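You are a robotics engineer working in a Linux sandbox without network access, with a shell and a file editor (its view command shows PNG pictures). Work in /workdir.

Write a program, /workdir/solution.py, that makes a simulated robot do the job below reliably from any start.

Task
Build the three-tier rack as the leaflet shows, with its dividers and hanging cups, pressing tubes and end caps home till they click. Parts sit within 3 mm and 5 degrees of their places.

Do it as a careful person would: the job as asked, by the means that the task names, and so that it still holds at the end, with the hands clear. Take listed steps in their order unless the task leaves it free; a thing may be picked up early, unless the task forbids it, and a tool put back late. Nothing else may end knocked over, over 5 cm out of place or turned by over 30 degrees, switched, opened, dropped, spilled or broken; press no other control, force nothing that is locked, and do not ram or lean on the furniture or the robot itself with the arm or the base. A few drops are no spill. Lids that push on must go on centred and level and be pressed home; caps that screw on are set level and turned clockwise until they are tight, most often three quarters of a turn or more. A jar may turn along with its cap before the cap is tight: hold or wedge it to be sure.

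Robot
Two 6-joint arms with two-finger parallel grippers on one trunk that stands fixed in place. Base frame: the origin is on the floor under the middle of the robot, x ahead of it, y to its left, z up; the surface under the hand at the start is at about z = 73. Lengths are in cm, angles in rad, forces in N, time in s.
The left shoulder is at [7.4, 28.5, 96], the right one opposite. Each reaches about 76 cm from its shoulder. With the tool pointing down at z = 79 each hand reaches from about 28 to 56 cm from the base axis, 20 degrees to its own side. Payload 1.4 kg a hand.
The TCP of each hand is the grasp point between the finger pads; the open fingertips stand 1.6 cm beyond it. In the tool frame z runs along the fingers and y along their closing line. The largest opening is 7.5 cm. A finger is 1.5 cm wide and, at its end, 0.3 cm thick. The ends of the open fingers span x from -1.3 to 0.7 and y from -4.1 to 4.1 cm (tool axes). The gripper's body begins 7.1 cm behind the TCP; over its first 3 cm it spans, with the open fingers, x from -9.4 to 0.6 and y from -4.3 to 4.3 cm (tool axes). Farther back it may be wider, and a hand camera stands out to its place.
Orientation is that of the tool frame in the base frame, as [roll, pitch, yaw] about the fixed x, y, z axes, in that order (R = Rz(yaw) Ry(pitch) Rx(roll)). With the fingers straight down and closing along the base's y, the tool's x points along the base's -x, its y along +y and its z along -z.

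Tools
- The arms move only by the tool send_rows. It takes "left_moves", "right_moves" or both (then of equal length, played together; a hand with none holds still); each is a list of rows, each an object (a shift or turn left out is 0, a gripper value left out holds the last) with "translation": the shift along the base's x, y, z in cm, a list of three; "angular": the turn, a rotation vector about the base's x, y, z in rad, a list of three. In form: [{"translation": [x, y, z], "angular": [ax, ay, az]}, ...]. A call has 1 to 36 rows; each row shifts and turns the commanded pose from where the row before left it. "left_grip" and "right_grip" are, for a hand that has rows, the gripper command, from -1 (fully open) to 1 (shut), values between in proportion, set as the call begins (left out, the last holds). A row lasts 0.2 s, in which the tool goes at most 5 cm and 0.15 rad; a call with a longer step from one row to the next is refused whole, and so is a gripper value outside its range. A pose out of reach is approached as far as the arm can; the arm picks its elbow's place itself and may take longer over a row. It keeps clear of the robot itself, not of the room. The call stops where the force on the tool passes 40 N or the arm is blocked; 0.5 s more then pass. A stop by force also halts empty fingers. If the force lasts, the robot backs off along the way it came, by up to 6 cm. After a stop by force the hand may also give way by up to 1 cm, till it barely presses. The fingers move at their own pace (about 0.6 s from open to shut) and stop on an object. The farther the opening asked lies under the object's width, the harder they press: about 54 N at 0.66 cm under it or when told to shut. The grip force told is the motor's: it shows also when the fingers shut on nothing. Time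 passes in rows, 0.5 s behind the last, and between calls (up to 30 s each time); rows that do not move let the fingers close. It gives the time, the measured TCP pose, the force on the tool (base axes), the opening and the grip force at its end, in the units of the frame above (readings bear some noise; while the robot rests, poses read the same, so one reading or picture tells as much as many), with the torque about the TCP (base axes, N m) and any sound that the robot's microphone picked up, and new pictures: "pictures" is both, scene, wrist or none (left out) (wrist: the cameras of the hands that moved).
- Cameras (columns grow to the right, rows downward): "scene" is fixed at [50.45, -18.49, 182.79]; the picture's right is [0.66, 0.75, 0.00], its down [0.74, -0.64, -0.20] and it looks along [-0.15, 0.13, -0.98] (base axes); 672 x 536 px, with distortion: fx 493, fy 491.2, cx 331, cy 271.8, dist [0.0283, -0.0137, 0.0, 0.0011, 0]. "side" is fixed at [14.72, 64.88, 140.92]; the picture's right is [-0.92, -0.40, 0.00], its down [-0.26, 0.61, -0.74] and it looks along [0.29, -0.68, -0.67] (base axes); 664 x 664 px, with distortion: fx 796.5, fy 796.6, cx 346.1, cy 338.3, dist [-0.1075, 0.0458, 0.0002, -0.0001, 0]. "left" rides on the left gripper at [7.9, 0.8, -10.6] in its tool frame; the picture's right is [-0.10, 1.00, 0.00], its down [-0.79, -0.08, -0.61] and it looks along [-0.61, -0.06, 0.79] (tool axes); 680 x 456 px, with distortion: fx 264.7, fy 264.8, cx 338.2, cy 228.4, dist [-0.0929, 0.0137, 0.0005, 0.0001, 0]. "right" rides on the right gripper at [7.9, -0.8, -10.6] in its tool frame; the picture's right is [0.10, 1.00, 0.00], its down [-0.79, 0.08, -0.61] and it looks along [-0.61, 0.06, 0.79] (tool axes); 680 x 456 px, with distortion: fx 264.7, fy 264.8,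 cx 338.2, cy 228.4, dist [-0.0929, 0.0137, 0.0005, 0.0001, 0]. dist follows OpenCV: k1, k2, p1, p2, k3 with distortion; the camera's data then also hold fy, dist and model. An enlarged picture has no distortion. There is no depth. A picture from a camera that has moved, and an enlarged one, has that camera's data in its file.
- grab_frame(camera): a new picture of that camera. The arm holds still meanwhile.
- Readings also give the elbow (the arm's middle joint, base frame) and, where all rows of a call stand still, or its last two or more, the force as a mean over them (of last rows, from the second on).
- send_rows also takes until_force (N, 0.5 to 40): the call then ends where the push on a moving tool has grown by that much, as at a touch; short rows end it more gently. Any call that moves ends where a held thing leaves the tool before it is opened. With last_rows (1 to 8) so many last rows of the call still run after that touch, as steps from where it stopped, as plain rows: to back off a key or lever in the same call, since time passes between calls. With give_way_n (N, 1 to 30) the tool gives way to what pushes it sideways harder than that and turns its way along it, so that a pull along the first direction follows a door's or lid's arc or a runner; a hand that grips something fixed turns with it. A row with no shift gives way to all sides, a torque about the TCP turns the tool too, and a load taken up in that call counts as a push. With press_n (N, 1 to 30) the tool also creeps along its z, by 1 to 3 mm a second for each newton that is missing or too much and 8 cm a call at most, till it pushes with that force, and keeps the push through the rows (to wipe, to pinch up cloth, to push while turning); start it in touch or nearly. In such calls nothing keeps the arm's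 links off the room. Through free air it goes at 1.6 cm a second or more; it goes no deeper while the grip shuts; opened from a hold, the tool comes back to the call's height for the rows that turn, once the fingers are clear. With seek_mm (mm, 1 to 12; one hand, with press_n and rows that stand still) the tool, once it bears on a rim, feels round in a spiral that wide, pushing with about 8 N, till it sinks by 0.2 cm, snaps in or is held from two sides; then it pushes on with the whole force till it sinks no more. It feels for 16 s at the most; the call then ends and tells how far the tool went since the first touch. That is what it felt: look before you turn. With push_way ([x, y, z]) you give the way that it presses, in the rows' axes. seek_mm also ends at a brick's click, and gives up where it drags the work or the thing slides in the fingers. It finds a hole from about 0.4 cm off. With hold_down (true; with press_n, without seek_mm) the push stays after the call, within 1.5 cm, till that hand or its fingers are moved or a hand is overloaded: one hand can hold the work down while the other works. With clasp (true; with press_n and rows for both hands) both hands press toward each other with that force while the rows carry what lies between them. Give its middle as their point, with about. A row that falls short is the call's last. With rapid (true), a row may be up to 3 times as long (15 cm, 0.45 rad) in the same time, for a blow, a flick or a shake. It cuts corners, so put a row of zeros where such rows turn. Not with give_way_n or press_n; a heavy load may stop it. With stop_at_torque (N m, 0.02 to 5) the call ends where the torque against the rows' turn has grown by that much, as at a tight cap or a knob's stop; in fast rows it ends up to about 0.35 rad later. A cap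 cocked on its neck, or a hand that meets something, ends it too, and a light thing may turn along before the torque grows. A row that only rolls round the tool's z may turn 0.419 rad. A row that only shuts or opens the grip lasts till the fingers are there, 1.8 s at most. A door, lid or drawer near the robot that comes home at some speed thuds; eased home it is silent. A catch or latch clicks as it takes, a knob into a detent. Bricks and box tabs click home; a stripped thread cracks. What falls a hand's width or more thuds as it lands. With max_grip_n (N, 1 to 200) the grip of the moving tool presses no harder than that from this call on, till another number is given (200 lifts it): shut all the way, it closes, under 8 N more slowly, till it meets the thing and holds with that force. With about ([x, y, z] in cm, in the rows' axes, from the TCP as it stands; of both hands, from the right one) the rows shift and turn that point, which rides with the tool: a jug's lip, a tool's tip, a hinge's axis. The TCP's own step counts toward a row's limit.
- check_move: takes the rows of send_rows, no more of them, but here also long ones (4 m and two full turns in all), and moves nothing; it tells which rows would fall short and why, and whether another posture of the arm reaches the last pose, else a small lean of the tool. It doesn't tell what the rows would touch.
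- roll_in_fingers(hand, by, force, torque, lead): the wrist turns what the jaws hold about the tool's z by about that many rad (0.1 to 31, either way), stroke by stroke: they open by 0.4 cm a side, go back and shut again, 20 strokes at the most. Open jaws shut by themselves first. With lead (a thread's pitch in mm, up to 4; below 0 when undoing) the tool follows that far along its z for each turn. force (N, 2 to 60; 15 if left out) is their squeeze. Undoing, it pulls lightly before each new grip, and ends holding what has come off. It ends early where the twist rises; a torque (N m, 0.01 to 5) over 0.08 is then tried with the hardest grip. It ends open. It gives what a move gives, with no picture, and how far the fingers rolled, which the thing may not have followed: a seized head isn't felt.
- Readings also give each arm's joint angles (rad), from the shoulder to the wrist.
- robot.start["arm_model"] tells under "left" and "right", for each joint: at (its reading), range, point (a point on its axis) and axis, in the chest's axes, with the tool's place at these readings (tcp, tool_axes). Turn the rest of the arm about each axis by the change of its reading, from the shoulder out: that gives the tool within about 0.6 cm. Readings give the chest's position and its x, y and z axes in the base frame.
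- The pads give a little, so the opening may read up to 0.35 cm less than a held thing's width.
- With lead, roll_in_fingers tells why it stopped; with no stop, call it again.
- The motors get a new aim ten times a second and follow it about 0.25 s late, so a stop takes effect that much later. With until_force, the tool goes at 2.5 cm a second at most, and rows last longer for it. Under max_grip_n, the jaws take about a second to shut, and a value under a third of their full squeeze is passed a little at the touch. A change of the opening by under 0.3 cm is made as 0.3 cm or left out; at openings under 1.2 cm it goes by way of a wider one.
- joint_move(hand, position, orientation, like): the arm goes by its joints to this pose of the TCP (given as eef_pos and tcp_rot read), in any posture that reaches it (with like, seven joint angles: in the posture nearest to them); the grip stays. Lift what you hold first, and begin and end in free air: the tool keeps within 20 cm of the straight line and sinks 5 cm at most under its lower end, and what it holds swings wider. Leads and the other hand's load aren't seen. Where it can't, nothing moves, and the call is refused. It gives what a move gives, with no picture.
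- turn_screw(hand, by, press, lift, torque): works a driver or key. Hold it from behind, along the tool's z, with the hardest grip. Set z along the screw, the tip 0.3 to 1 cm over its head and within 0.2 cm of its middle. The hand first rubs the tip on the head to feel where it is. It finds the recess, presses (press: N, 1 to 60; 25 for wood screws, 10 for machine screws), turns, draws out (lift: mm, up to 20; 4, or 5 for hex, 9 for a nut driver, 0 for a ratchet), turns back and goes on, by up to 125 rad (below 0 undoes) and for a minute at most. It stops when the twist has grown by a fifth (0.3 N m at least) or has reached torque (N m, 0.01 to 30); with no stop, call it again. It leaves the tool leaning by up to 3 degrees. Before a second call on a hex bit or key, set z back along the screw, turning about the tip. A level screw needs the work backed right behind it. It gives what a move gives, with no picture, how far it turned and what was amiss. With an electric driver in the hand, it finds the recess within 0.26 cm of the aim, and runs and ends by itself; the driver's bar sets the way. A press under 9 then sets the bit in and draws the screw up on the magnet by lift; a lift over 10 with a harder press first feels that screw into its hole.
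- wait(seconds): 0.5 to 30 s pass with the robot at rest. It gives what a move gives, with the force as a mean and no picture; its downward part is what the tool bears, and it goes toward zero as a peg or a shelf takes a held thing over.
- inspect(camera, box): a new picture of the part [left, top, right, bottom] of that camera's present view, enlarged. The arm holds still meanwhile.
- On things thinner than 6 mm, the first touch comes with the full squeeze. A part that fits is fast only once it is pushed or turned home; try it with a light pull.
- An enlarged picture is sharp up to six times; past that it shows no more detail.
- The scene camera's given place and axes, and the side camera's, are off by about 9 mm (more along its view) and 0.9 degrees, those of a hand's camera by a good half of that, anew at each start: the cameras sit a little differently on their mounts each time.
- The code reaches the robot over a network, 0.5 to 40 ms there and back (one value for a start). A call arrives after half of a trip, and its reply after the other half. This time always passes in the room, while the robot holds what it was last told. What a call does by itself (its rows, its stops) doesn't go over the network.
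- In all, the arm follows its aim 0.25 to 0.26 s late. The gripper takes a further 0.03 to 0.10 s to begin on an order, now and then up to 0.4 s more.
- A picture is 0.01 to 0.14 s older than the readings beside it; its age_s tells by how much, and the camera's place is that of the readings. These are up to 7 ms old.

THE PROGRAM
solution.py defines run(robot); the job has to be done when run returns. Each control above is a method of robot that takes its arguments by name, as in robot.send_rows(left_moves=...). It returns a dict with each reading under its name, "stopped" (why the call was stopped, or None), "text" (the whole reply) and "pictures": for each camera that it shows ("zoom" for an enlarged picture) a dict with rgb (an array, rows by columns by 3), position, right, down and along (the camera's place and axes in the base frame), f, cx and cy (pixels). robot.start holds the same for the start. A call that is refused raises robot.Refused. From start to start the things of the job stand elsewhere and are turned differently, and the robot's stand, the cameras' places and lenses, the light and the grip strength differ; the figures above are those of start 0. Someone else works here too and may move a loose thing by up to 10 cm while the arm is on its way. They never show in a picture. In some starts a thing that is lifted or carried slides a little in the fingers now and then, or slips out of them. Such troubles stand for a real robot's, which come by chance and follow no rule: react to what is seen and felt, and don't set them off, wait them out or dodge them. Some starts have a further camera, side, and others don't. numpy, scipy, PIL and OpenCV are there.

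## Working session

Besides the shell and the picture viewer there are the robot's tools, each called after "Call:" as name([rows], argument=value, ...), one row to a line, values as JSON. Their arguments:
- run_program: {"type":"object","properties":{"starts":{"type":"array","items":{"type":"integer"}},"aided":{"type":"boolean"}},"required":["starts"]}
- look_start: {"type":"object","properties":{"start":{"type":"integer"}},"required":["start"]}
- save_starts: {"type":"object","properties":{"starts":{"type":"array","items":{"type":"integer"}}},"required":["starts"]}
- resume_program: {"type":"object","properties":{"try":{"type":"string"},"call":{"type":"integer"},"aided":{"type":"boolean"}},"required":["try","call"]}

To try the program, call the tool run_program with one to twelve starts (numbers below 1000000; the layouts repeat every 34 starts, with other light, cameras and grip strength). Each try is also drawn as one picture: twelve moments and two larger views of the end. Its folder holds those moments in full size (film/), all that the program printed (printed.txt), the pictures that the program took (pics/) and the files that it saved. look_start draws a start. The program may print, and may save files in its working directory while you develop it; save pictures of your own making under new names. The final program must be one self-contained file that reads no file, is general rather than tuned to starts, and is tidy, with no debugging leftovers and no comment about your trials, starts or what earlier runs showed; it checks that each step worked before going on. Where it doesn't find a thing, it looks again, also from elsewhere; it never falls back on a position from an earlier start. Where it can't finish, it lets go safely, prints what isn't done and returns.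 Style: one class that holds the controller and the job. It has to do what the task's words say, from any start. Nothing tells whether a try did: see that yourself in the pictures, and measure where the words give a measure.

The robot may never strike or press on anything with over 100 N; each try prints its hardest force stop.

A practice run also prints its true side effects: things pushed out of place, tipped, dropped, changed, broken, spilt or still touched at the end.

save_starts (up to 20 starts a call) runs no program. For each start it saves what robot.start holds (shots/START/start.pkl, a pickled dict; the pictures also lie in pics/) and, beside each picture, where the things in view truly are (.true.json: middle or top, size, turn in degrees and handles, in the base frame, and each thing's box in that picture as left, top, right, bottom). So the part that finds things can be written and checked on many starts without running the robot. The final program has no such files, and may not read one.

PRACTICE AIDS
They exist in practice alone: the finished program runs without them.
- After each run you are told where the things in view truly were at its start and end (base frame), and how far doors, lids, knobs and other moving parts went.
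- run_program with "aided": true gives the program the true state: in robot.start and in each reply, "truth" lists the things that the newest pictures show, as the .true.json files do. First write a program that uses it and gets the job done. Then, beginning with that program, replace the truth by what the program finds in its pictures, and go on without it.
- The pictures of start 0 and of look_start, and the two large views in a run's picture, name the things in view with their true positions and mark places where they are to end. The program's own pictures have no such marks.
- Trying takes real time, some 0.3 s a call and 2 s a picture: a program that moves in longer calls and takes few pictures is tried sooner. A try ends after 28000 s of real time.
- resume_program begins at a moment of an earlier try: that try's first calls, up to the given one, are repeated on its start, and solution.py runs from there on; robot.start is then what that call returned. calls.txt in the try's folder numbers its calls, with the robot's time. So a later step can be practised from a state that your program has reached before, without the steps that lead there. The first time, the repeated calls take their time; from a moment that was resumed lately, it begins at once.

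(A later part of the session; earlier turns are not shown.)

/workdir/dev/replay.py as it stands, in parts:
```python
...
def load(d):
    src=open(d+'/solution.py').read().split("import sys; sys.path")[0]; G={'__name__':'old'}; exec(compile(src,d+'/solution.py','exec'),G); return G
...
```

```bash
cd /workdir; cat dev/src/f_find.py dev/src/d_parts.py
```

```text
    # ------------------------------------------------------------ finding things

    def from_above(self, view, image, points):
        """An image's values at points of the base frame, and zero where they are out of view."""
        X = apply(inv(self.where(view.eye)), points)
        u = project(view, X)
        return sample(image, u) * ((u > 0) & (u < view.size) & (abs(X[..., :2]) < 1.5 * X[..., 2:])).all(-1)

    def find_mat(self):
        """Finds the grey mat on the wood within reach; fences off the leaflet behind it and the basket beside it."""
        view = self.picture(self.scene)
        wood = np.clip(tints(view) @ np.float32((2, -2, 0)), 0, 1)
        points = raster(45, 75, TABLE, 0.5) + (45, 0, 0)
        score, yaw = patches(-self.from_above(view, wood, points), 4 * np.array(MAT), np.arange(-14, 15, 2) * DEG, 4)
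        score -= (norm(points - (40, 0, TABLE), axis=-1) / 80) ** 4
        best = np.unravel_index(score.argmax(), score.shape)
        self.put(self.table, None, pose(points[best], yaw[best] * UP), (20, 20, 0.2, 0, 0, 0.3))
        self.update(self.relative(self.table, self.scene)[1], np.diag((10, 10, 0, 0, 0, 1e4)), np.zeros(6), 0)
        self.fences = [fence(pose((MAT[0] + 0.5, 0, 0), (0, 30 * DEG, 0)), (0, -70, 0), (20, 70, 31)),
                       fence(np.eye(4), (-16, MAT[1] + 4, 0), (34, 90, 10))]

    def stretch_mat(self):
        """Takes the mat to lie under all holders, as they may hide its far edge."""
        ends = [apply(holder.local, holder.shape.box)[:, 0].max() + 1.5 for holder in self.named("holder")]
        step = pose((max(ends + [MAT[0]]) - MAT[0], 0, 0))
        self.table.local = self.table.local @ step
        for part in self.parts:
            if part.parent is self.table:
                part.local = inv(step) @ part.local

    def overview(self, eye):
        """A whole picture, with the mat's grey in it and the pixels that known things take up."""
        view = self.picture(eye)
        view.taken = cv2.dilate(silhouette(view, self.blockers(eye)).astype(np.uint8), None) > 0
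        points = apply(self.where(self.table), raster(*MAT, step=1))
        free = self.from_above(view, np.float32(~view.taken), points) > 0.5
        if free.sum() > 100:
            seen = sample(tints(view), project(view, apply(inv(self.where(eye)), points)))[free]
            eye.grey = np.median(seen[norm(seen[:, :2], axis=1) <= np.median(norm(seen[:, :2], axis=1))], 0)
        return view

    def sightings(self, view, part, rest):
        """The likeliest places for a part, from patches of its colour that nothing known explains."""
        taken = view.taken | silhouette(view, self.blockers(view.eye))
        box = apply(rest, part.shape.box)
        wooden = "wood" in part.tint
        points = raster(*np.add(MAT, (3, -1.5) if wooden else (1.5, 8)), box[:, 2].mean())
        points = apply(self.where(self.table), points + (4.5 if wooden else -1.5, 0, 0))
        seen = self.from_above(view, likeness(view, part.tint) * ~taken, points)
        sides = np.ptp(box, axis=0)[:2] / 0.4
        score = patches(seen, sides, np.arange(0, 180, 10) * DEG, 4)[0]
        peaks = (score > 0.12) & (score == cv2.dilate(score, np.ones((int(2 * sides.min()),) * 2)))
        return points[peaks][np.argsort(-score[peaks])[:6]]

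    def cover(self, view, part, T):
        """How many more pixels of its colour than of others a part covers at pose T, and out of how many."""
        odds = likeness(view, part.tint)[silhouette(view, [(T, part.shape.solids)])]
        return (2 * odds - 1).sum(), max(len(odds), 1)

    def locate(self, part, root, rest, eye, spot):
        """Looks for a part near a spot, turned any way; root is what stands on the mat and carries it."""
        radius = norm(np.ptp(part.shape.box, axis=0)) / 2
        view = self.picture(eye, spot + corners([-radius - 1.5] * 2 + [-2], [radius + 1.5] * 2 + [2]))
        if view is None:
            return False
        back, mat, last = inv(self.where(eye)), self.where(self.table), root.local
        offsets = radius * raster(0.4, 0.4, step=0.05).reshape(-1, 3)
        shrink = int(np.clip(0.035 * radius * view.f[0] / apply(back, spot)[2], 2, 8))
        guesses = []
        for yaw in np.arange(-90, 90 if len(part.turns) == 2 else 270, 10) * DEG + np.arctan2(*last[1::-1, 0]):
            T = mat @ pose(turn=yaw * UP) @ rest
            T = shifted(T, (spot - apply(T, part.shape.centre)) * (1, 1, 0))
            line = outline(view, back @ T, part.shape.edges, T[2, :3], [(back @ T, part.shape.solids)])
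            if len(line.points) > 25:
                pick = slice(None, None, len(line.points) // 150 + 1)
                points = apply(back, apply(T, line.points[pick]) + offsets[:, None])
                scores = edge_score(view, shrink, points, line, pick)
                guesses.append((scores.max(), yaw, shifted(T, offsets[scores.argmax()])))
        fits, yaws, carry = [], [], self.relative(root, part)[0]
        for _, yaw, T in sorted(guesses, key=lambda guess: -guess[0]):
            if len(yaws) < 4 and all(np.cos(yaw - other) < 0.95 for other in yaws):
                yaws.append(yaw)
                self.put(root, self.table, inv(mat) @ T @ carry, GUESSED)
                fit = self.fit(view, part)
                fits += [(fit, root.local, *self.cover(view, part, fit.T))] if fit else []
        if not fits:
            root.local = last
            return False
        most = max(area for *_, area in fits)
        fit, local, surplus, area = max(fits, key=lambda entry: entry[0].quality + entry[2] / most)
        self.note("locate", part.name, spot, fit.quality, float(surplus / area), np.array([f[0].quality + f[2] / most for f in fits]))
        middle = apply(mat @ local @ inv(carry), part.shape.centre[None])
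        room, = clearance(middle, [(self.where(other), other.shape) for other in self.parts])
        self.put(root, self.table, local, GUESSED)
        if self.may_lean(root) and surplus > 0:
            fit = self.widen(view, part, fit, root, LEANING, 0.15)
        whole = outline(view, fit.T, part.shape.edges, UP, [(fit.T, part.shape.solids)])
        least = (0.68 if part.name.endswith(("tube", "cap")) else 0.5) - 0.05 * self.variety
        if min(fit.quality, fit.quality + surplus / area / 2 - 0.1, fit.found.sum() * 2 / len(whole.points)) < least \
                or room < 0.1:
            root.local = last
            return False
        self.update(fit.H, fit.info, fit.pull, fit.floor)
        return True

    def unpack(self, holder, eye):
        """Finds which kind of part a holder carries, and in which of its places; tells whether it has any."""
        slots = np.array([slot for slot in holder.slots if not self.occupant(holder, slot)])
        wanted = {name: [part for part in self.missing if part.name == name] for name in holder.carries}
        if len(slots) == 0 or not any(wanted.values()):
            return False
        view = self.picture(eye, apply(self.where(holder), corners((-6, -10, 0), (6, 10, 13))))
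        scores = {name: np.zeros(len(slots)) for name in wanted}
        for (name, parts), (k, slot) in product(wanted.items(), enumerate(slots)):
            if parts and view:
                self.put(parts[0], holder, slot, IN_HOLDER)
                fit = self.fit(view, parts[0])
                scores[name][k] = fit.quality + np.divide(*self.cover(view, parts[0], fit.T)) / 2 if fit else 0
        self.note("unpack", scores)
        name = max(scores, key=lambda name: np.clip(scores[name] - 0.6, 0, None).sum())
        for part, slot in zip(wanted[name], slots[scores[name] > 0.6]):
            self.put(part, holder, slot, IN_HOLDER)
            self.found(part)
            holder.carries = [name]
        return len(self.family(holder)) > 1

    def occupant(self, base, seat):
        """The part that is known to be in a seat of the base, if any."""
        parts = [part for part in self.parts if part.parent is base and norm(gap(seat, part.local)[0]) < 1]
        return parts[0] if parts else None

    def family(self, root):
        """A part and all that it carries."""
        return [root] + [member for part in self.parts if part.parent is root for member in self.family(part)]

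    def root(self, part):
        """What stands on the mat and carries a part."""
        return part if part.parent is self.table else self.root(part.parent)

    def found(self, part):
        self.missing.remove(part)
        self.parts += [part] + part.cargo

    def lose(self, part):
        """Counts a part as missing, along with what it carries."""
        self.attach(part, self.table)
        part.cargo = self.family(part)[1:]
        self.parts = [other for other in self.parts if other not in [part] + part.cargo]
        self.missing.append(part)

    def search(self, eye):
        """Looks for all missing parts with one camera; a stack of trays shows by its top one."""
        view = self.overview(eye)
        for holder in self.named("holder") + self.named("divider holder"):
            if any(part.name in holder.carries for part in self.missing) and self.look(eye, holder)[0]:
                self.unpack(holder, eye)
        for name in self.kit:
            for root in [part for part in self.missing if part.name == name]:
                part = ([root] + [other for other in root.cargo if other.name.endswith("tray")])[-1]
                rest = root.rest @ self.relative(part, root)[0]
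                for spot in self.sightings(view, part, rest):
                    if self.locate(part, root, rest, eye, spot):
                        self.found(root)
                        if root.cargo or not name.endswith("holder") or self.unpack(root, eye):
                            break
                        self.lose(root)
                else:
                    break

    def search_everywhere(self):
        """Looks for the missing parts from above, and then with the hands' cameras."""
        if self.missing:
            for arm in self.arms:
                self.park(arm)
            self.search(self.scene)
        for y, x in product((-32, -12, 32, 12), (6, -6)):
            arm = self.arms[y < 0]
            if self.missing and arm.load is None:
                self.grip(arm, OPEN)
                if self.watch(arm, apply(self.where(self.table), raster(9, 11, 1, 3).reshape(-1, 3) + (x, y, 0))):
                    self.search(arm.eye)

    def survey(self):
        """Finds the mat and the parts, and how each hand's camera sits, from views of the trays."""
        seen = [self.see_fingers(arm) for arm in self.arms]
        for arm in self.arms[::-1]:
            self.park(arm)
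        if not self.parts:
            self.find_mat()
        self.search(self.scene)
        self.stretch_mat()
        for arm, known in zip(self.arms, seen):
            trays = [part for part in self.parts if part.name.endswith("tray")]
            for tray in sorted(trays, key=lambda tray: -arm.side * self.where(tray)[1, 3])[:2]:
                self.watch(arm, apply(self.where(tray), tray.skin[::20]))
                known = known or self.see_fingers(arm)
                self.look(arm.eye, tray, margin=4)
            self.park(arm)
        self.search_everywhere()
        self.stretch_mat()

    def count_parts(self):
        """Makes sure that all is found; only a cap is small enough to be left for later."""
        for part in self.missing:
            if part.name != "cap" or self.variety < 0.5:
                raise RuntimeError(f"no {part.name} is to be found")


# ---------------------------------------------------------------- the kit

HOOKS = [pose((x, 7.2, TRAY_HEIGHT - 4.62), np.pi * UP) for x in (-4, 4)]


def grasps(places, yaws, tilts, width, deep=0.3, cost=0.0, turn=(0, 0, 0), play=2.0):
    """(tool pose, width, opening, cost) for each place, which lies deep beyond the TCP."""
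    return [(pose(place, np.multiply(turn, DEG)) @ downward(yaw * DEG, tilt * DEG) @ pose((0, 0, -deep)),
             width, width + play, cost + ((tilt - 15) / 60) ** 2)
            for place, yaw, tilt in product(places, yaws, tilts)]


def kind(body, turns, holds, way, force, rest=np.eye(4), ribs=(), tight=2):
    """A kind of part.

    turns are the poses in which it looks the same, and holds its grasps. It
    goes into its seat through the poses of way, and clicks at less than force
    if that is not zero. On that way it needs a fine aim along its first tight
    axes. By itself it lies on the mat as rest has it.
    """
    points, opening = hand_skin(1)
    own = [(np.eye(4), body), *ribs]
    holds = [hold for hold in holds
             if clearance(apply(hold[0], points + opening * (hold[1] + 1.2)), own).min() > 0.3]
    tools, widths, openings, costs = map(np.array, zip(*holds))
    return dict(shape=body, skin=skin(body.points, 1.0), turns=np.array(turns), way=way, force=force,
                rest=rest, tight=tight, grasps=Record(tools=tools, widths=widths, openings=openings, costs=costs))


def spins(count):
    return [pose(turn=UP * 2 * np.pi * k / count) for k in range(count)]


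def raised(*heights):
    return [pose(height * UP) for height in heights]


def on_side(radius, middle):
    return pose((-middle, 0, radius), (0, np.pi / 2, 0))


def tray_kind(ribs, between):
    """It is taken by an end wall, or by a long wall between the dividers' ribs."""
    tilts = range(-20, 51, 10)
    holds = grasps([(7.875, 0, 2.7)], (90, -90), tilts, 0.25)
    for x, (sign, yaw) in product(between, ((1, 0), (-1, 180))):
        holds += grasps([(sign * x, 5.375, 2.7)], [yaw], tilts, 0.25, cost=abs(x) / 10)
    ribs = [fence(pose((x, 5, 0)), (-0.55, -1, 0), (0.55, 0.3, 3.4)) for x in ribs]
    return kind(tray_shape(), spins(2), holds, raised(1.9, 0.2), 0, ribs=ribs)


def tube_kind(length):
    holds = grasps([(0, 0, length - 2)], [0], range(-60, 91, 10), 1.6)
    holds += grasps([(0, 0, length - 2), (0, 0, length / 2)], [0], range(-90, 91, 10), 1.6, 1.05, 1.0)
    return kind(tube_shape(length), spins(24), holds, raised(2.1, 0.6), 22, on_side(0.8, length / 2))


def cap_kind():
    """It is taken by its head; lying in a tight spot, also with little play, by its two ends or near its peg."""
    holds = []
    for tilt in range(-50, 91, 10):
        low = 0.6 * np.cos(tilt * DEG) + 0.6 * abs(np.sin(tilt * DEG))
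        holds += grasps([(0, 0, 0.3 + low)], [0], [tilt], 2.1, 1.0)
        holds += grasps([(0, 0, 0.3 + low)], [0], [tilt], 2.1, 1.15, 1.5, play=0.9) if tilt > 20 else []
    for play, cost in (2, 1), (0.9, 2):
        holds += grasps([(0, 0, 0.3)], (0, 180), [0], 3.0, 1.15, cost, (90, 0, 0), play)
        holds += grasps([(0, 0, 0.1)], [0], (-100, -90, -75, 75, 90, 100), 2.1, 1.15, cost + 1, play=play)
    return kind(cap_shape(), spins(24), holds, raised(1.8, 0.4), 22, on_side(1.05, 0.6))


def divider_kind():
    """It has little play, so one corner goes in first and feels for the wall."""
    holds = grasps([(0, 0, 3)], [90], range(-30, 61, 10), 0.4)
    holds += grasps([(0, -2.5, 3)], [90], range(20, 61, 10), 0.4, cost=0.5)
    way = [pose((0, -y, z), (tilt * DEG, 0, 0)) @ pose((0, 5.15, 0)) for y, z, tilt in
           ((5.0, 3.8, 8), (5.0, 2.0, 8), (5.5, 2.0, 8), (5.5, 1.9, 0), (5.25, 0.2, 0))]
    return kind(slab_shape(0.2, 5.15, 4, 0.03), spins(2), holds, way, 0, on_side(0.2, 2), tight=1)


def cup_kind():
    tilts = range(-30, 61, 10)
    holds = grasps([(0, -0.3, 3.5)], (90, -90), tilts, 5.0)
    for sign in (1, -1):
        holds += grasps([(-0.6 * sign, -1.575, 4.0)], [90 - 90 * sign], tilts, 0.25, cost=0.5)
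        holds += grasps([(x, -0.35 * sign, 4.0) for x in (2.385, -2.385)], [90 * sign], tilts, 0.25, 0.9, 1.0)
    way = [pose(place) for place in ((0, -1.2, 2.3), (0, 0.25, 2.3), (0, 0.25, 0.7), (0, -0.05, 0.2))]
    return kind(cup_shape(), spins(1), holds, way, 0, tight=1)


def holder_kind(a, height, floor, turn, carries):
    """Its edges leave out what its four parts may hide."""
    body, places = slab_shape(a, 9.2, height), np.array([-6.9, -2.3, 2.3, 6.9])
    body.edges = body.edges[abs(body.edges[:, 1, None] - places).min(1) > 1]
    return dict(shape=body, turns=spins(2), rest=np.eye(4), carries=carries,
                slots=np.array([pose((0, y, floor), turn * UP) for y in places]))


def kit():
    """Each kind of part with its number and its tint, in the order in which to look for them."""
    upper = tray_kind([0], (2.8, -3.6))
    return {"green tray": (1, "green", upper), "pink tray": (1, "pink", upper),
            "cream tray": (1, PALE, tray_kind((-2.7, 2.7), [-0.5])), "cup": (2, "purple", cup_kind()),
            "holder": (3, "wood", holder_kind(2.2, 1.8, 1.8, 0, ["white tube", "blue tube", "cap"])),
            "divider holder": (1, "wood yellow", holder_kind(2.5, 1.6, 0.6, np.pi / 2, ["divider"])),
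            "divider": (4, "yellow", divider_kind()), "blue tube": (4, "blue", tube_kind(7.5)),
            "white tube": (4, PALE, tube_kind(10)), "cap": (4, PALE, cap_kind())}
```

```bash
cd /workdir; cat dev/src/a_geom.py dev/src/c_arm.py
```

```text
"""Builds the three-tier rack with two arms.

Every part has an edge model. The models are fitted to the pictures, and a
Kalman filter joins the fits into one estimate of the parts, the cameras'
mounts and the arms' joint errors. Each part is picked up, lined up by sight,
pressed home and checked. Lengths are in cm, angles in rad, forces in N.
"""
import re
from contextlib import suppress
from functools import cache
from itertools import product
from types import SimpleNamespace

import cv2
import numpy as np
from numpy.linalg import inv, norm
from scipy.sparse.csgraph import dijkstra
from scipy.spatial import ConvexHull
from scipy.spatial.transform import Rotation

DEG = np.pi / 180
UP = np.array([0., 0., 1.])
TABLE, MAT = 73.6, (18.0, 43.0)
Record = type("Record", (SimpleNamespace,), {"__eq__": object.__eq__})


# ---------------------------------------------------------------- poses

def unit(v):
    return v / (norm(v, axis=-1, keepdims=True) + 1e-12)


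def pose(place=(0, 0, 0), turn=(0, 0, 0)):
    """The 4 x 4 matrix of a place and a rotation vector."""
    T = np.eye(4)
    T[:3, :3] = cv2.Rodrigues(np.array(turn, float))[0]
    T[:3, 3] = place
    return T


def frame(axes, place):
    """The 4 x 4 matrix of a place and three axes, made orthonormal."""
    return pose(place, Rotation.from_matrix(np.transpose(axes)).as_rotvec())


def twist(T):
    """Place and rotation vector of a pose, as six numbers."""
    return np.r_[T[:3, 3], Rotation.from_matrix(T[:3, :3]).as_rotvec()]


def gap(A, B):
    """The shift and the turn that lead from pose A to pose B."""
    return B[:3, 3] - A[:3, 3], Rotation.from_matrix(B[:3, :3] @ A[:3, :3].T).as_rotvec()


def shifted(T, by):
    return pose(by) @ T


def apply(T, points):
    return np.asarray(points) @ T[:3, :3].T + T[:3, 3]


def carried(poses, points):
    """The points as each of many poses places them."""
    return points @ poses[:, :3, :3].transpose(0, 2, 1) + poses[:, None, :3, 3]


def adjoint(T):
    R = T[:3, :3]
    return np.block([[R, np.cross(T[:3, 3], R.T).T], [np.zeros((3, 3)), R]])


def downward(yaw, tilt):
    """Tool axes: fingers down, then leant forward by tilt, facing yaw."""
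    return pose(turn=yaw * UP) @ pose(turn=(0, np.pi - tilt, 0))


# ---------------------------------------------------------------- shapes

def ring(radius, z, centre=(0, 0), count=32):
    angle = np.arange(count) * 2 * np.pi / count
    return np.c_[centre + radius * np.c_[np.cos(angle), np.sin(angle)], np.full(count, z)]


def rounded(a, b, radius, z, centre=(0, 0)):
    """A rectangle of half sides a and b with round corners."""
    angle = (np.arange(4)[:, None] + np.linspace(0, 1, 5)).ravel() * np.pi / 2
    corner = np.repeat([(1, 1), (-1, 1), (-1, -1), (1, -1)], 5, 0) * (a - radius, b - radius)
    return np.c_[centre + corner + radius * np.c_[np.cos(angle), np.sin(angle)], np.full(20, z)]


def loft(rings, pitch=0.22):
    """Points on the convex edges of the skin through the rings.

    A row holds the point, the normals of its two faces, whether the edge is
    sharp, and the point at which its visibility is tested.
    """
    V = np.array(rings)
    W = np.roll(V, -1, 1)
    normal = unit(np.cross(W[:-1] - V[1:], W[1:] - V[:-1]))
    middle = (V[:-1] + V[1:] + W[:-1] + W[1:]) / 4
    around = V[1:-1], W[1:-1], normal[:-1], normal[1:], middle[1:] - middle[:-1]
    across = V[:-1], V[1:], np.roll(normal, 1, 1), normal, middle - np.roll(middle, 1, 1)
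    A, B, n1, n2, step = (np.r_[a.reshape(-1, 3), b.reshape(-1, 3)] for a, b in zip(around, across))
    bend = (n1 * n2).sum(1)
    convex = ((n2 - n1) * step).sum(1) > 1e-4
    count = np.maximum(np.round(norm(B - A, axis=1) / pitch), 1).astype(int) * convex
    i = np.repeat(np.arange(len(A)), count)
    t = (np.arange(len(i)) - (np.cumsum(count) - count)[i] + 0.5) / count[i]
    P = A[i] + t[:, None] * (B - A)[i]
    return np.c_[P, n1[i], n2[i], bend[i] < np.cos(35 * DEG), P]


def corners(low, high):
    return np.array(list(product(*zip(low, high))), float)


def solid(points):
    """The convex hull of points, as bounding planes and as a bounding box."""
    low, high = points.min(0), points.max(0)
    return Record(planes=np.unique(ConvexHull(points).equations.round(4), axis=0), points=points,
                  centre=(low + high) / 2, half=(high - low) / 2)


def skin(points, pitch):
    """Points about a pitch apart all over the convex hull of points."""
    cloud = [points]
    for triangle in points[ConvexHull(points).simplices]:
        n = int(2 * norm(triangle - np.roll(triangle, 1, 0), axis=1).max() / pitch) + 1
        cloud.append(np.array([(i, j, n - i - j) for i in range(n + 1) for j in range(n + 1 - i)]) @ triangle / n)
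    cloud = np.vstack(cloud)
    return cloud[np.unique((cloud / pitch).round(), axis=0, return_index=True)[1]]


def shape(edges, *bodies):
    """Edges to be fitted, and convex bodies that hide and obstruct."""
    points = np.vstack(bodies)
    low, high = points.min(0), points.max(0)
    return Record(edges=np.vstack(edges or [np.zeros((0, 13))]), solids=[solid(body) for body in bodies],
                  box=corners(low, high), centre=(low + high) / 2, points=points)


def fence(T, low, high):
    """A box to keep off, as a (pose, shape) pair."""
    return T, shape([], corners(low, high))


def block(a, b, low, high, centre=(0, 0)):
    square = np.array([(1, 1), (-1, 1), (-1, -1), (1, -1)])
    return [np.c_[centre + square * (a, b) * k, np.full(4, z)]
            for k, z in ((0, low), (1, low), (1, high), (0, high))]


def walls(a, b, thick, height):
    """The floor and the four walls of an open box, as convex bodies."""
    wall = [corners((a - thick, 0.3 - b, 0), (a, b - 0.3, height)),
            corners((0.3 - a, b - thick, 0), (a - 0.3, b, height))]
    floor = corners((0.3 - a, 0.3 - b, 0), (a - 0.3, b - 0.3, 0.3))
    return wall + [w * (-1, -1, 1) for w in wall] + [floor]


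def turned(*sections):
    """A round part from the (radius, height) outlines of its convex sections."""
    outline = [point for section in sections for point in section]
    outline = [(0, outline[0][1])] + outline + [(0, outline[-1][1])]
    return shape([loft([ring(r, z) for r, z in outline], 0.15)],
                 *(np.vstack([ring(r, z, count=8) for r, z in section]) for section in sections))


TRAY_HEIGHT, TRAY_FLOOR = 3.6, 0.4
SOCKETS = [(x * 8.975, y * 4.0) for x, y in product((1, -1), repeat=2)]


def tray_shape():
    """Its origin is the middle of the bottom; the long walls run along x."""
    a, b, thick, top = 8.0, 5.5, 0.25, TRAY_HEIGHT
    edges = [loft([rounded(a - 1, b - 1, 0.6, 0), rounded(a, b, 0.6, 0), rounded(a, b, 0.6, top - 0.03),
                   rounded(a - thick, b - thick, 0.35, top - 0.03),
                   rounded(a - thick, b - thick, 0.35, TRAY_FLOOR)], 0.3)]
    edges[0] = edges[0][(abs(edges[0][:, 0]) < a - 0.1) | (abs(abs(edges[0][:, 1]) - 4) > 0.9)]
    bodies = walls(a, b, thick, top - 0.03)
    for centre in SOCKETS:
        outline = (0.765, 0), (1.175, 0), (1.175, top), (0.765, top), (0.57, top - 0.18), (0.57, 2)
        socket = loft([ring(r, z, centre) for r, z in outline])
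        socket[socket[:, 2] > top - 0.2, 12] = top
        edges.append(socket[abs(socket[:, 0]) > a + 0.1])
        bodies.append(np.r_[ring(1.175, 0, centre, 10), ring(1.175, top, centre, 10)])
    return shape(edges, *bodies)


def tube_shape(length):
    """Its origin is the middle of the lower shoulder."""
    return turned([(0.33, -1.5), (0.55, -1.27), (0.55, 0)], [(0.8, 0), (0.8, length)],
                  [(0.55, length), (0.55, length + 0.8), (0.3, length + 1.2)])


def cap_shape():
    """Its origin is the middle of the head's underside; the dome shows no creases."""
    cap = turned([(0.38, -1.2), (0.55, -1.0), (0.55, 0)], [(1.05, 0), (1.05, 1.2), (0.85, 1.6), (0.4, 1.8)])
    cap.edges[cap.edges[:, 2] > 0.5, 9] = 0
    return cap


def cup_shape():
    """Its origin is the middle of the bottom; the hook is on the +y side."""
    a, b, thick, rim, top = 2.5, 1.69, 0.23, 4.54, 4.84
    body = [rounded(a - 1, b - 1, 0.48, 0), rounded(a, b, 0.48, 0), rounded(a, b, 0.48, rim),
            rounded(a - thick, b - thick, 0.25, rim), rounded(a - thick, b - thick, 0.25, 0.3)]
    roof, lip = block(1.41, 0.48, top - 0.25, top, (0, 1.925)), block(1.41, 0.13, 3, top - 0.25, (0, 2.275))
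    hook = np.r_[loft(roof, 0.1), loft(lip, 0.1)]
    hook = hook[(abs(hook[:, 2] - top + 0.25) > 0.01) | (hook[:, 1] < 2.1)]
    hook = hook[(hook[:, 2] > 3.6) | (hook[:, 1] > 2.4)]
    return shape([loft(body, 0.15), hook], *walls(a, b, thick, rim), np.vstack(roof), np.vstack(lip))


def slab_shape(a, b, height, bevel=0):
    rings = block(a - bevel, b - bevel, bevel, height - bevel)
    return shape([loft(rings)], corners((-a, -b, 0), (a, b, height)))


FINGER = [(-4.55, 1.02, -4.76, 1.72), (-1.4, 0.83, -2.73, 0.63), (0.2, 0.71, -1.72, 0.41), (1.55, 0.63, -0.49, 0.28)]


def finger_rings(width):
    """Sections of the +y finger, from FINGER's height, two sides and thickness."""
    return [np.array([(near, width / 2 + thick, z), (far, width / 2 + 0.3 * thick, z),
                      (far, width / 2, z), (near, width / 2, z)]) for z, near, far, thick in FINGER]


def finger_edges(width):
    """The fingers' outline as their own camera sees it."""
    rings = finger_rings(width)
    edges = loft(rings + [np.tile(rings[-1].mean(0), (4, 1))], 0.1)
    x, y, z = edges[:, :3].T
    edges = edges[np.where(x > 0, y > width / 2 + 0.01, z > -2.5)]
    return np.r_[edges, edges * np.r_[np.tile((1, -1, 1), 3), 1, 1, -1, 1]]


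@cache
def hand_shape(width, side):
    """Fingers, gripper body, wrist motors, and last the camera on its stick."""
    y = width / 2
    rings = [corners((-9.5, y, -7.6), (1.0, y + 3.4, -6))] + finger_rings(width)
    rings[1][1, 1] = y + 1.9
    finger = [np.r_[rings[0], rings[1]], np.r_[rings[1], rings[2]],
              np.r_[rings[2], rings[4], rings[4] + (0, 0, 0.05)]]
    return shape([], *finger, *(f * (1, -1, 1) for f in finger),
                 corners((-9.5, -4.6, -9.4), (1.0, 4.6, -6.8)), corners((-7.6, -3.3, -22), (-1.2, 3.3, -9)),
                 corners((-2, side * 0.8 - 0.7, -13.5), (8, side * 0.8 + 0.7, -12)),
                 corners((6.9, side * 0.8 - 1.4, -14.1), (10.3, side * 0.8 + 1.4, -10.6)))


@cache
def hand_skin(side):
    """Points on the shut hand, and how each moves as the fingers open."""
    points = [skin(s.points, pitch) for s, pitch in zip(hand_shape(0, side).solids, (2, 1.2, 0.6) * 2 + (2.5, 3, 2, 2))]
    opening = np.repeat([0.5] * 3 + [-0.5] * 3 + [0] * 4, list(map(len, points)))
    return np.vstack(points), opening[:, None] * (0, 1, 0)


# ---------------------------------------------------------------- arms

JOINTS = [0, 1, 3, 4, 5, 6]


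def screw(point, axis):
    S = np.zeros((4, 4))
    S[:3] = np.c_[np.cross(np.eye(3), axis), np.cross(point, axis)]
    return S


def links(screws, q):
    """How far each of the six links has moved at joint angles q."""
    T, moved = np.eye(4), []
    for S, angle in zip(screws, np.moveaxis(q, -1, 0)):
        angle = angle[..., None, None]
        T = T @ (np.eye(4) + np.sin(angle) * S + (1 - np.cos(angle)) * S @ S)
        moved.append(T)
    return moved


def arm_model(start, name):
    """The joints and the tool of an arm, with all joints at zero."""
    model, chest = start["arm_model"][name], np.array(start["chest position"])
    at, limits, points, axes = (np.array(model[k])[JOINTS] for k in ("at", "range", "point", "axis"))
    back = links(map(screw, points + chest, unit(axes)), -at)
    points = np.array([apply(T, p) for T, p in zip(back, points + chest)])
    axes = np.round([T[:3, :3] @ a for T, a in zip(back, axes)])
    home = back[-1] @ frame(model["tool_axes"], model["tcp"] + chest)
    home[:3, :3] = home[:3, :3].round()
    screws = list(map(screw, points, axes))
    points[4, 0] = points[5, 0]
    return Record(name=name, side=-axes[0, 2], limits=limits, points=points, home=home, screws=screws)


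def forward(arm, q):
    return links(arm.screws, q)[-1] @ arm.home


def inverse(arm, T):
    """Joint angles for tool poses T; out of reach, the elbow comes out straight."""
    move, s = T @ inv(arm.home), arm.side
    wrist = move[..., :3, :3] @ arm.points[4] + move[..., :3, 3] - arm.points[0]
    yaw = np.arctan2(wrist[..., 1], wrist[..., 0])
    M = Rotation.from_rotvec(-yaw[..., None] * UP).as_matrix() @ move[..., :3, :3]
    pitch = np.arctan2(-s * M[..., 0, 1], -s * M[..., 2, 1])
    shoulder, upper, fore, last = np.diff(arm.points[:5], axis=0) @ (1j, 0, 1)
    span = wrist[..., 2] + 1j * norm(wrist[..., :2], axis=-1) - shoulder - last * np.exp(1j * pitch)
    cosine = (abs(span) ** 2 - abs(upper) ** 2 - abs(fore) ** 2) / abs(2 * upper * fore)
    elbow = np.arccos(cosine.clip(-1, 1)) - np.angle(fore / upper)
    lean = np.angle(span / (upper + fore * np.exp(1j * elbow)))
    return np.stack([-s * yaw, lean, elbow, np.angle(np.exp(1j * (pitch - lean - elbow))),
                     np.arccos(M[..., 1, 1].clip(-1, 1)),
                     np.arctan2(-s * M[..., 1, 0], s * M[..., 1, 2])], -1)


def joint_rates(arm, q):
    """The tool's twist about the base's origin per unit of each joint angle."""
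    S = [T @ S @ inv(T) for T, S in zip(links(arm.screws, q), arm.screws)]
    return np.array(S)[:, (0, 1, 2, 2, 0, 1), (3, 3, 3, 1, 2, 0)].T


def strain(arm, q):
    """Grows as joints near their limits or the elbow straightens; 1 or more is out of reach."""
    low, high = arm.limits.T + [(0, 0, 0.45, 0, 0.25, 0), (0, 0, 0, 0, -0.25, 0)]
    return np.clip(1.2 - np.minimum(q - low, high - q) / 0.35, 0, None).max(-1) ** 2


def limb_shapes(arm):
    """Upper arm, forearm and wrist link, with all joints at zero."""
    ball = corners((-3.4, -4, -3.4), (3.4, 4, 3.4))
    shoulder, elbow, pitch, wrist = arm.points[1:5, None] + ball
    bodies = (shoulder, elbow), (elbow, pitch), (pitch, wrist - (5.5, 0, 0), wrist)
    return [shape([], np.vstack(body)) for body in bodies]


def clearance(points, obstacles, reach=3.0):
    """How far, up to reach, each point keeps off the (pose, shape) obstacles."""
    flat = points.reshape(-1, 3)
    x, y, z = flat.T.copy()
    room = np.full(len(flat), reach, float)
    for T, body in obstacles:
        box = apply(T, body.box)
        low, high = box.min(0) - reach, box.max(0) + reach
        i = np.flatnonzero((x > low[0]) & (x < high[0]) & (y > low[1]) & (y < high[1])
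                           & (z > low[2]) & (z < high[2]))
        local = apply(inv(T), flat[i]).T
        for s in body.solids if len(i) else ():
            d = abs(local - s.centre[:, None]) - s.half[:, None]
            room[i] = np.minimum(room[i], norm(np.maximum(d, 0), axis=0) + np.minimum(d.max(0), 0))
    return room.reshape(points.shape[:-1])
```

```bash
cd /workdir; cat dev/src/b_vis.py
```

```text
# ---------------------------------------------------------------- pictures

def lens(picture):
    """A picture with its lens data; camera points map to it by project."""
    rgb = picture["rgb"]
    return Record(rgb=rgb, size=np.array(rgb.shape[1::-1]), dist=picture.get("dist"), blurs={},
                  f=np.array([picture["f"], picture.get("fy", picture["f"])]),
                  c=np.array([picture["cx"], picture["cy"]]) - 0.5)


def camera_pose(picture):
    return frame([picture[k] for k in ("right", "down", "along")], picture["position"])


def project(view, points):
    u = points[..., :2] / np.maximum(points[..., 2:], 0.5)
    if view.dist is not None:
        k1, k2, p1, p2 = view.dist[:4]
        x, y = u[..., 0], u[..., 1]
        r2 = np.minimum(x * x + y * y, 4)
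        k = 1 + k1 * r2 + k2 * r2 * r2
        u = np.stack([x * k + 2 * p1 * x * y + p2 * (r2 + 2 * x * x),
                      y * k + 2 * p2 * x * y + p1 * (r2 + 2 * y * y)], -1)
    return u * view.f + view.c


GAMMA = 1.8


def blurred(view, sigma):
    if sigma not in view.blurs:
        view.blurs[sigma] = cv2.GaussianBlur(((view.rgb.astype(np.float32) + 20) / 128) ** GAMMA, (0, 0), sigma)
    return view.blurs[sigma]


def sample(image, pixels):
    pixels = pixels.astype(np.float32)
    return cv2.remap(image, pixels[..., 0], pixels[..., 1], cv2.INTER_LINEAR,
                     borderMode=cv2.BORDER_REPLICATE)


def hidden(points, blockers):
    """Which points, in camera axes, lie behind a (pose, solids) blocker."""
    out = np.zeros(len(points), bool)
    rays = unit(points)
    for T, solids in blockers:
        centres = apply(T, [s.centre for s in solids])
        radii = norm([s.half for s in solids], axis=1)
        near = (rays @ centres.T) ** 2 > (centres ** 2).sum(1) - radii ** 2
        for k in np.flatnonzero(near.any(0)):
            i = np.flatnonzero(near[:, k] & ~out)
            normals = solids[k].planes[:, :3] @ T[:3, :3].T
            room = normals @ T[:3, 3] - solids[k].planes[:, 3] - 0.04
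            rate = points[i] @ normals.T
            t = room / np.where(abs(rate) < 1e-9, 1e-9, rate)
            out[i] = np.where(rate < 0, t, 0).max(1) < np.where(rate >= 0, t, 1).min(1)
    return out


def outline(view, T, edges, up, blockers=()):
    """The edge points that show when the shape has pose T in camera axes.

    Each gets its normal in the picture, and the side that should be the
    brighter one because it faces up (0 where that is unknown).
    """
    eye = unit(inv(T)[:3, 3] - edges[:, :3])
    a, b = (eye * edges[:, 3:6]).sum(1), (eye * edges[:, 6:9]).sum(1)
    keep = np.where(edges[:, 9] > 0, np.maximum(a, b) > 0.03, a * b < 0)
    X = apply(T, edges[:, :3])
    u = project(view, X[keep])
    keep[keep] = (X[keep, 2] > 2) & (u > 4).all(1) & (u < view.size - 5).all(1)
    keep[keep] = ~hidden(apply(T, edges[keep, 10:]), blockers)
    edges, X, a, b = edges[keep], X[keep], a[keep], b[keep]
    tangent = unit(np.cross(edges[:, 3:6], edges[:, 6:9])) @ T[:3, :3].T
    tangent = unit(project(view, X + 0.02 * tangent) - project(view, X))
    l1, l2 = edges[:, 3:6] @ up, edges[:, 6:9] @ up
    light = np.where(a > 0.1, l1, 0.6 * (l2 < 0.6) * l2 / 0.6) - np.where(b > 0.1, l2, (l1 < 0.6) * l1)
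    return Record(points=edges[:, :3], normals=tangent[:, ::-1] * (1, -1), kept=keep,
                  bright=np.sign(light) * (abs(light) > 0.25) * edges[:, 9])


def find_edges(view, pixels, line, reach):
    """Offset and contrast of the likeliest picture edge along each normal."""
    sigma = 0.8 if reach < 4 else 1.2 if reach < 8 else 1.8
    steps = np.arange(-reach - 2, reach + 3)
    path = pixels[:, None] + steps[:, None] * line.normals[:, None]
    side = 2 * sigma * line.normals[:, None, ::-1] * (1, -1)
    strips = [sample(blurred(view, sigma), path + k * side) for k in (-1, 0, 1)]
    total = sum(strips)
    light = total.mean(1, keepdims=True) / 3 * GAMMA
    slope = (total[:, 2:] - total[:, :-2]) / 6 / light
    skew = (strips[2] - strips[0])[:, 1:-1] / (4 * sigma) / light
    strength = np.sqrt((slope ** 2).mean(-1)) * sigma
    merit = strength - 1.5 * np.sqrt((skew ** 2).mean(-1)) * sigma
    merit *= np.where(line.bright[:, None] * slope.mean(-1) < 0, 0.3, 1)
    peak = (strength[:, 1:-1] >= strength[:, :-2]) & (strength[:, 1:-1] > strength[:, 2:])
    merit = np.clip(merit[:, 1:-1], 0, 0.05) * peak
    best = (merit * np.exp(-1.4 * (steps[2:-2] / reach) ** 2)).argmax(1)
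    rows = np.arange(len(pixels))
    a, b, c = (strength[rows, best + k] for k in range(3))
    fine = np.clip((a - c) / np.minimum(2 * (a - 2 * b + c), -1e-6), -0.5, 0.5)
    return best - reach + fine, merit[rows, best]


def edge_maps(view, shrink):
    """Edge strength for 16 signed and 8 unsigned directions, spread a little."""
    key = "maps", shrink
    if key not in view.blurs:
        image = cv2.resize(cv2.log(blurred(view, 1.2)) / GAMMA, None, fx=1 / shrink, fy=1 / shrink,
                           interpolation=cv2.INTER_AREA)
        gx, gy = (cv2.Sobel(image, -1, *order, scale=1 / 8) for order in ((1, 0), (0, 1)))
        xx, yy, xy = (gx * gx).mean(-1), (gy * gy).mean(-1), (gx * gy).mean(-1)
        size = np.sqrt(np.hypot(xx - yy, 2 * xy))
        angle = np.arctan2(2 * xy, xx - yy) / 2
        angle += np.pi * (gx.mean(-1) * np.cos(angle) + gy.mean(-1) * np.sin(angle) < 0)
        sector, size = angle * 8 / np.pi, size ** 2 / (size ** 2 + 0.02 ** 2)
        maps = [size * np.clip(1.7 - abs((sector - k + 8) % 16 - 8), 0, 1) for k in range(16)]
        maps += [maps[k] + maps[k + 8] for k in range(8)]
        view.blurs[key] = np.stack([cv2.GaussianBlur(cv2.dilate(m.astype(np.float32), None), (0, 0), 0.8)
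                                    for m in maps])
    return view.blurs[key]


def edge_score(view, shrink, points, line, pick):
    """Mean edge strength under each set of camera points."""
    maps = edge_maps(view, shrink)
    normals, bright = line.normals[pick], line.bright[pick]
    sector = np.round(np.arctan2(normals[:, 1], normals[:, 0]) * 8 / np.pi).astype(int)
    sector = np.where(bright == 0, 16 + sector % 8, (sector + 8 * (bright < 0)) % 16)
    u = np.floor((project(view, points) + 0.5) / shrink).astype(int)
    return maps[sector, u[..., 1].clip(0, maps.shape[1] - 1), u[..., 0].clip(0, maps.shape[2] - 1)].mean(-1)


def coarse_search(view, T, cov, line, blur):
    """The best twist out of rounds of random ones, drawn ever closer."""
    rng = np.random.default_rng(0)
    pick = rng.permutation(len(line.points))[:130]
    root = np.linalg.cholesky(cov)
    draws = 1.3 * rng.normal(size=(3000 if blur > 12 else 600, 6))
    for shrink in (8, 6, 4, 4, 2, 2)[0 if blur > 30 else 2 if blur > 8 else 4:]:
        x = draws @ root.T
        turn = T[:3, :3] @ Rotation.from_rotvec(x[:, 3:]).as_matrix()
        points = line.points[pick] @ turn.transpose(0, 2, 1) + apply(T, x[:, :3])[:, None]
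        score = edge_score(view, shrink, points, line, pick) - 0.002 * (draws ** 2).sum(1)
        best = draws[np.argsort(-score)[:25]]
        spread = 0.4 * np.cov(best.T) + 0.0004 * np.eye(6)
        draws = np.r_[best, best[rng.integers(0, 12, 700)] + rng.multivariate_normal(np.zeros(6), spread, 700)]
    return root @ draws[0]


def pixel_rates(view, T, line):
    """The edge points' pixels, and their motion along the normals per twist."""
    X = apply(T, line.points)
    u = project(view, X)
    rate = np.stack([((project(view, X + 1e-3 * e) - u) * line.normals).sum(1) for e in np.eye(3)], 1)
    rate = 1e3 * rate @ T[:3, :3]
    return u, np.c_[rate, np.cross(line.points, rate)]


def fit_shape(view, prior, cov, edges, up, blockers):
    """Fits a shape's pose in camera axes, given a prior and its covariance.

    blockers(T) lists what may hide the shape when it has pose T. The result
    holds the share of edge points that were found, and what the picture says
    about the twist from the prior, in information form.
    """
    line = outline(view, prior, edges, up, blockers(prior))
    if len(line.points) < 25:
        return None
    cov = cov + 1e-8 * np.eye(6)
    rates = pixel_rates(view, prior, line)[1]
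    blur = np.sqrt(((rates @ cov) * rates).sum(1).mean())
    x = coarse_search(view, prior, cov, line, blur) if blur > 2 else np.zeros(6)
    T = prior @ pose(x[:3], x[3:])
    for stage, reach in enumerate((7, 5, 4, 3, 3)):
        if stage == 3 or (stage == 0 and blur > 2):
            line = outline(view, T, edges, up, blockers(T))
            if len(line.points) < 25:
                return None
        u, rates = pixel_rates(view, T, line)
        offset, merit = find_edges(view, u, line, reach)
        x, step = twist(inv(prior) @ T), np.zeros(6)
        for _ in range(4):
            miss = offset - rates @ step
            weight = np.minimum(merit / 0.02, 1) ** 2 / (1 + (miss / (0.2 * reach)) ** 2) ** 1.5
            weight /= 1.5 + len(weight) / 150
            info = (rates.T * weight) @ rates
            pull = (rates.T * weight) @ (offset + rates @ x)
            step = np.linalg.solve(info + inv(cov), pull) - x
        T = T @ pose(step[:3], step[3:])
    found = (abs(offset - rates @ step) < 1.6) & (merit > 0.005)
    x = x + step
    return Record(T=T, info=info, pull=pull, quality=found.mean(), found=found, line=line,
                  surprise=np.sqrt(x @ inv(cov) @ x), blur=blur)


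def better(fit, other):
    """By how much a fit finds more edge points than another, both in share and in number."""
    return min(fit.quality, fit.found.sum() / len(other.found)) - other.quality


TINTS = {"mat": (0, 0, 0), "shade": (0, 0, -0.12), "wood": (0.23, -0.3, 0.02), "cream": (0.04, -0.08, 0.13),
         "white": (0.08, -0.12, 0.02), "dun": (0.07, -0.17, -0.08), "green": (-0.23, -0.16, 0.04),
         "pink": (0.33, 0.05, 0.08), "yellow": (0.22, -0.62, -0.02), "blue": (-0.1, 0.1, -0.03),
         "purple": (0.15, 0.24, -0.05)}
PALE = "cream white dun"


def tints(view):
    """For each pixel, red and blue against green, and a little of the brightness."""
    logs = cv2.log(cv2.GaussianBlur(view.rgb.astype(np.float32) + 4, (0, 0), 0.7))
    return logs @ np.float32([(1, 0, 0.08), (-1, -1, 0.08), (0, 1, 0.08)])


def likeness(view, tint):
    """For each pixel, the odds that it has this tint rather than another, given the mat's grey."""
    if tint not in view.blurs:
        seen = tints(view) - view.eye.grey
        odds = {name: 1 / (0.002 + ((seen - np.float32(t)) ** 2).sum(-1)) ** 3 for name, t in TINTS.items()}
        view.blurs[tint] = sum(odds[name] for name in tint.split()) / sum(odds.values())
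    return view.blurs[tint]


def silhouette(view, things):
    """The pixels that (pose, solids) things cover."""
    mask = np.zeros(view.size[::-1], np.uint8)
    for T, solids in things:
        for X in (apply(T, s.points) for s in solids):
            if X[:, 2].min() > 1:
                u = project(view, X).clip(-2000, 3000) * 8
                cv2.fillConvexPoly(mask, cv2.convexHull(u.round().astype(np.int32)), 1, shift=3)
    return mask > 0


def raster(a, b, z=0.0, step=0.4):
    """A level grid of points with half sides a and b."""
    return np.stack(np.broadcast_arrays(np.arange(-a, a, step)[:, None], np.arange(-b, b, step), z), -1)


def patches(image, sides, yaws, rim):
    """For each pixel, how much brighter than its rim a rectangle there is at best, and at which yaw."""
    half = int(norm(sides) / 2 + rim + 1)
    x, y = np.mgrid[-half:half + 1, -half:half + 1]
    scores = []
    for yaw in yaws:
        w = (x + 1j * y) * np.exp(-1j * yaw)
        out = np.maximum(abs(w.real) - sides[0] / 2, abs(w.imag) - sides[1] / 2)
        inner, outer = (out < 0) & (out > -rim), (out > 0) & (out < rim)
        scores.append(cv2.filter2D(image, -1, inner / inner.sum() - outer / outer.sum(),
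                                   borderType=cv2.BORDER_CONSTANT))
    return np.max(scores, 0), yaws[np.argmax(scores, 0)]
```

```bash
cd /workdir; for s in 133:651 501:661 144:750; do n=${s%:*}; c=${s#*:}; echo == $n; awk -v c=$c '$1>=c-12 && $1<=c+6' runs/029_start$n/log.txt | grep -v "fit" | cut -c1-220; done; python3 - <<'E'
import pickle
for n,c in ((133,651),(501,661),(144,750),(535,757),(137,747)):
    st,log=pickle.load(open(f'/workdir/runs/029_start{n}/replies.pkl','rb'))
    for k in range(c-1,c+2):
        e=log[k]
        r=e[-1]
        if isinstance(r,dict) and r.get('stopped'): print(n,k,e[0],r['stopped'])
E
```

```text
== 133
 641   872   glide right miss [ 0.025  0.125 -0.117] F [-0.  1. -0.] dq [-14. -10.  -1.  17. -15.  -7.]
 644   873   glide right miss [-0.104 -0.017 -0.304] F [ 0.  0. -1.] dq [-15. -10.  -3.   9. -15.  -7.]
 647   875   glide right miss [ 0.142 -0.01   0.517] F [-1.  0.  1.] dq [ -9.  -9.   4.  15. -10. -10.]
 648   876   push 3.0 at [-0.147 -0.067 -0.84 ] z 102.763 F [0. 1. 2.] {}
 649   877   push 5.5 at [-0.047  0.082 -0.359] z 102.404 F [-0. -0.  5.] {}
 650   878   push 8.0 at [-0.056  0.022 -0.501] z 102.185 F [0. 0. 8.] {}
 652   881   TEXT stops so far: 1
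 653   882   TEXT stops so far: 1
 653   882   push 2.0 at [-0.038 -0.017 -0.172] z 102.514 F [0. 1. 3.] {'stops so far': 1}
 654   883   TEXT stops so far: 1
 654   883   grip right 3.0 -> 3.01 0.0
 655   885   TEXT stops so far: 1
 655   885   glide right miss [-0.046  0.028 -0.033] F [0. 1. 0.] dq [-7.  7. -4.  1. -9. -2.]
 655   885 PICK cup right [ 46.607 -17.472  77.479] z [ 0.169  0.47  -0.867] strain 0.0 cost 1.41 w 0.25 to [26.863 -5.866 96.995 -0.01   0.009 -1.561]
 656   886   TEXT stops so far: 1
 656   886   grip right 2.25 -> 2.22 0.0
== 501
 649   869   glide right miss [-0.06  -0.141  0.123] F [-0. -0.  1.] dq [ 7.  3. -3.  8.  8. -9.]
 652   870   glide right miss [-0.078  0.23  -0.311] F [-0. -0. -1.] dq [ 1.  3. -8.  3.  2. -3.]
 653   871   glide right miss [ 0.033  0.025 -0.408] F [-2.  1. -0.] dq [ 2. -0. -9.  5.  2. -1.]
 654   873   glide right miss [ 0.223  0.085 -0.027] F [0. 0. 1.] dq [ 2. -1.  3.  1.  2. -3.]
 655   874   push 3.0 at [ 0.068 -0.138 -0.367] z 102.234 F [0. 1. 3.] {}
 656   876   push 5.5 at [ 0.018 -0.113 -0.11 ] z 102.125 F [1. 1. 5.] {}
 657   877   push 8.0 at [-0.049 -0.009 -0.143] z 102.084 F [2. 0. 7.] {}
 658   878   push 10.5 at [-0.006 -0.043 -0.416] z 101.812 F [0. 2. 9.] {}
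 659   880   push 13.0 at [-0.043 -0.041 -0.529] z 101.698 F [ 2.  2. 10.] {}
 660   881   push 15.5 at [-0.022 -0.138 -0.857] z 101.371 F [ 4.  3. 13.] {}
 662   884   TEXT stops so far: 1
 663   885   TEXT stops so far: 1
 663   885   push 0.0 at [ 0.058 -0.014  0.105] z 102.332 F [ 0. -1. -0.] {'stops so far': 1}
 663   885 REGRIP cap
 664   886   TEXT stops so far: 1
 664   886   grip right 4.1 -> 4.06 0.1
 665   886   TEXT stops so far: 1
 665   886   glide right miss [-0.     0.033 -0.13 ] F [ 0. -0. -1.] dq [-2. -3. -1.  0. -3. -0.]
 666   888   TEXT stops so far: 1
 666   888   grip right 0 -> 1.94 56.1
 667   889   TEXT stops so far: 1
 667   889   push 3.0 at [-0.016  0.013 -0.084] z 102.588 F [1. 0. 3.] {'stops so far': 1}
== 144
 740   973   glide right miss [-0.05   0.084 -0.145] F [2. 2. 1.] dq [-16.  -1.  12. -11. -20.   5.]
 743   974   glide right miss [ 0.134 -0.125 -0.137] F [-3. -1. -0.] dq [-9. -0.  4. -2. -8.  9.]
 744   975   glide right miss [ 0.006 -0.063 -0.175] F [1. 0. 1.] dq [-11.  -1.   5.  -4. -15.   5.]
 745   976   glide right miss [ 0.006 -0.03   0.233] F [-0. -1.  1.] dq [-12.   5.  12. -10. -15.   5.]
 746   978   push 3.0 at [-0.248 -0.003 -0.527] z 102.93 F [2. 0. 2.] {}
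 747   979   push 5.5 at [-0.262  0.07  -0.172] z 102.758 F [2. 0. 5.] {}
 748   980   push 8.0 at [-0.237  0.046 -0.176] z 102.648 F [2. 1. 6.] {}
 749   982   push 10.5 at [-0.269 -0.007 -0.314] z 102.51 F [3. 0. 9.] {}
 751   984   TEXT stops so far: 1
 752   986   TEXT stops so far: 1
 752   986   push 2.0 at [ 0.091 -0.031 -0.112] z 102.712 F [-1.  0.  2.] {'stops so far': 1}
 753   987   TEXT stops so far: 1
 753   987   grip right 4.1 -> 4.15 0.1
 754   989   TEXT stops so far: 1
 754   989   glide right miss [-0.043  0.038  0.117] F [2. 1. 0.] dq [-4.  2.  0.  1. -3.  5.]
 754   989 PICK cap right [53.795 -9.513 75.399] z [ 0.134  0.482 -0.866] strain 0.0 cost 2.425 w 3.0 to [ 31.498 -25.352  74.393  -0.887   1.452  -1.173]
 755   990   TEXT stops so far: 1
 755   990   grip right 5.0 -> 5.05 0.0
133 650 send_rows stopped in row 4 (right hand): the arm was blocked; the commanded pose is now the measured one
501 660 send_rows stopped in row 4 (right hand): the arm was blocked (hand on something outside); the commanded pose is now the measured one
144 749 send_rows stopped in row 4 (right hand): the arm was blocked; the commanded pose is now the measured one
535 756 send_rows stopped in row 4 (right hand): the arm was blocked (hand on something outside); the commanded pose is now the measured one
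137 746 send_rows stopped in row 4 (right hand): the arm was blocked (hand on something outside); the commanded pose is now the measured one
```

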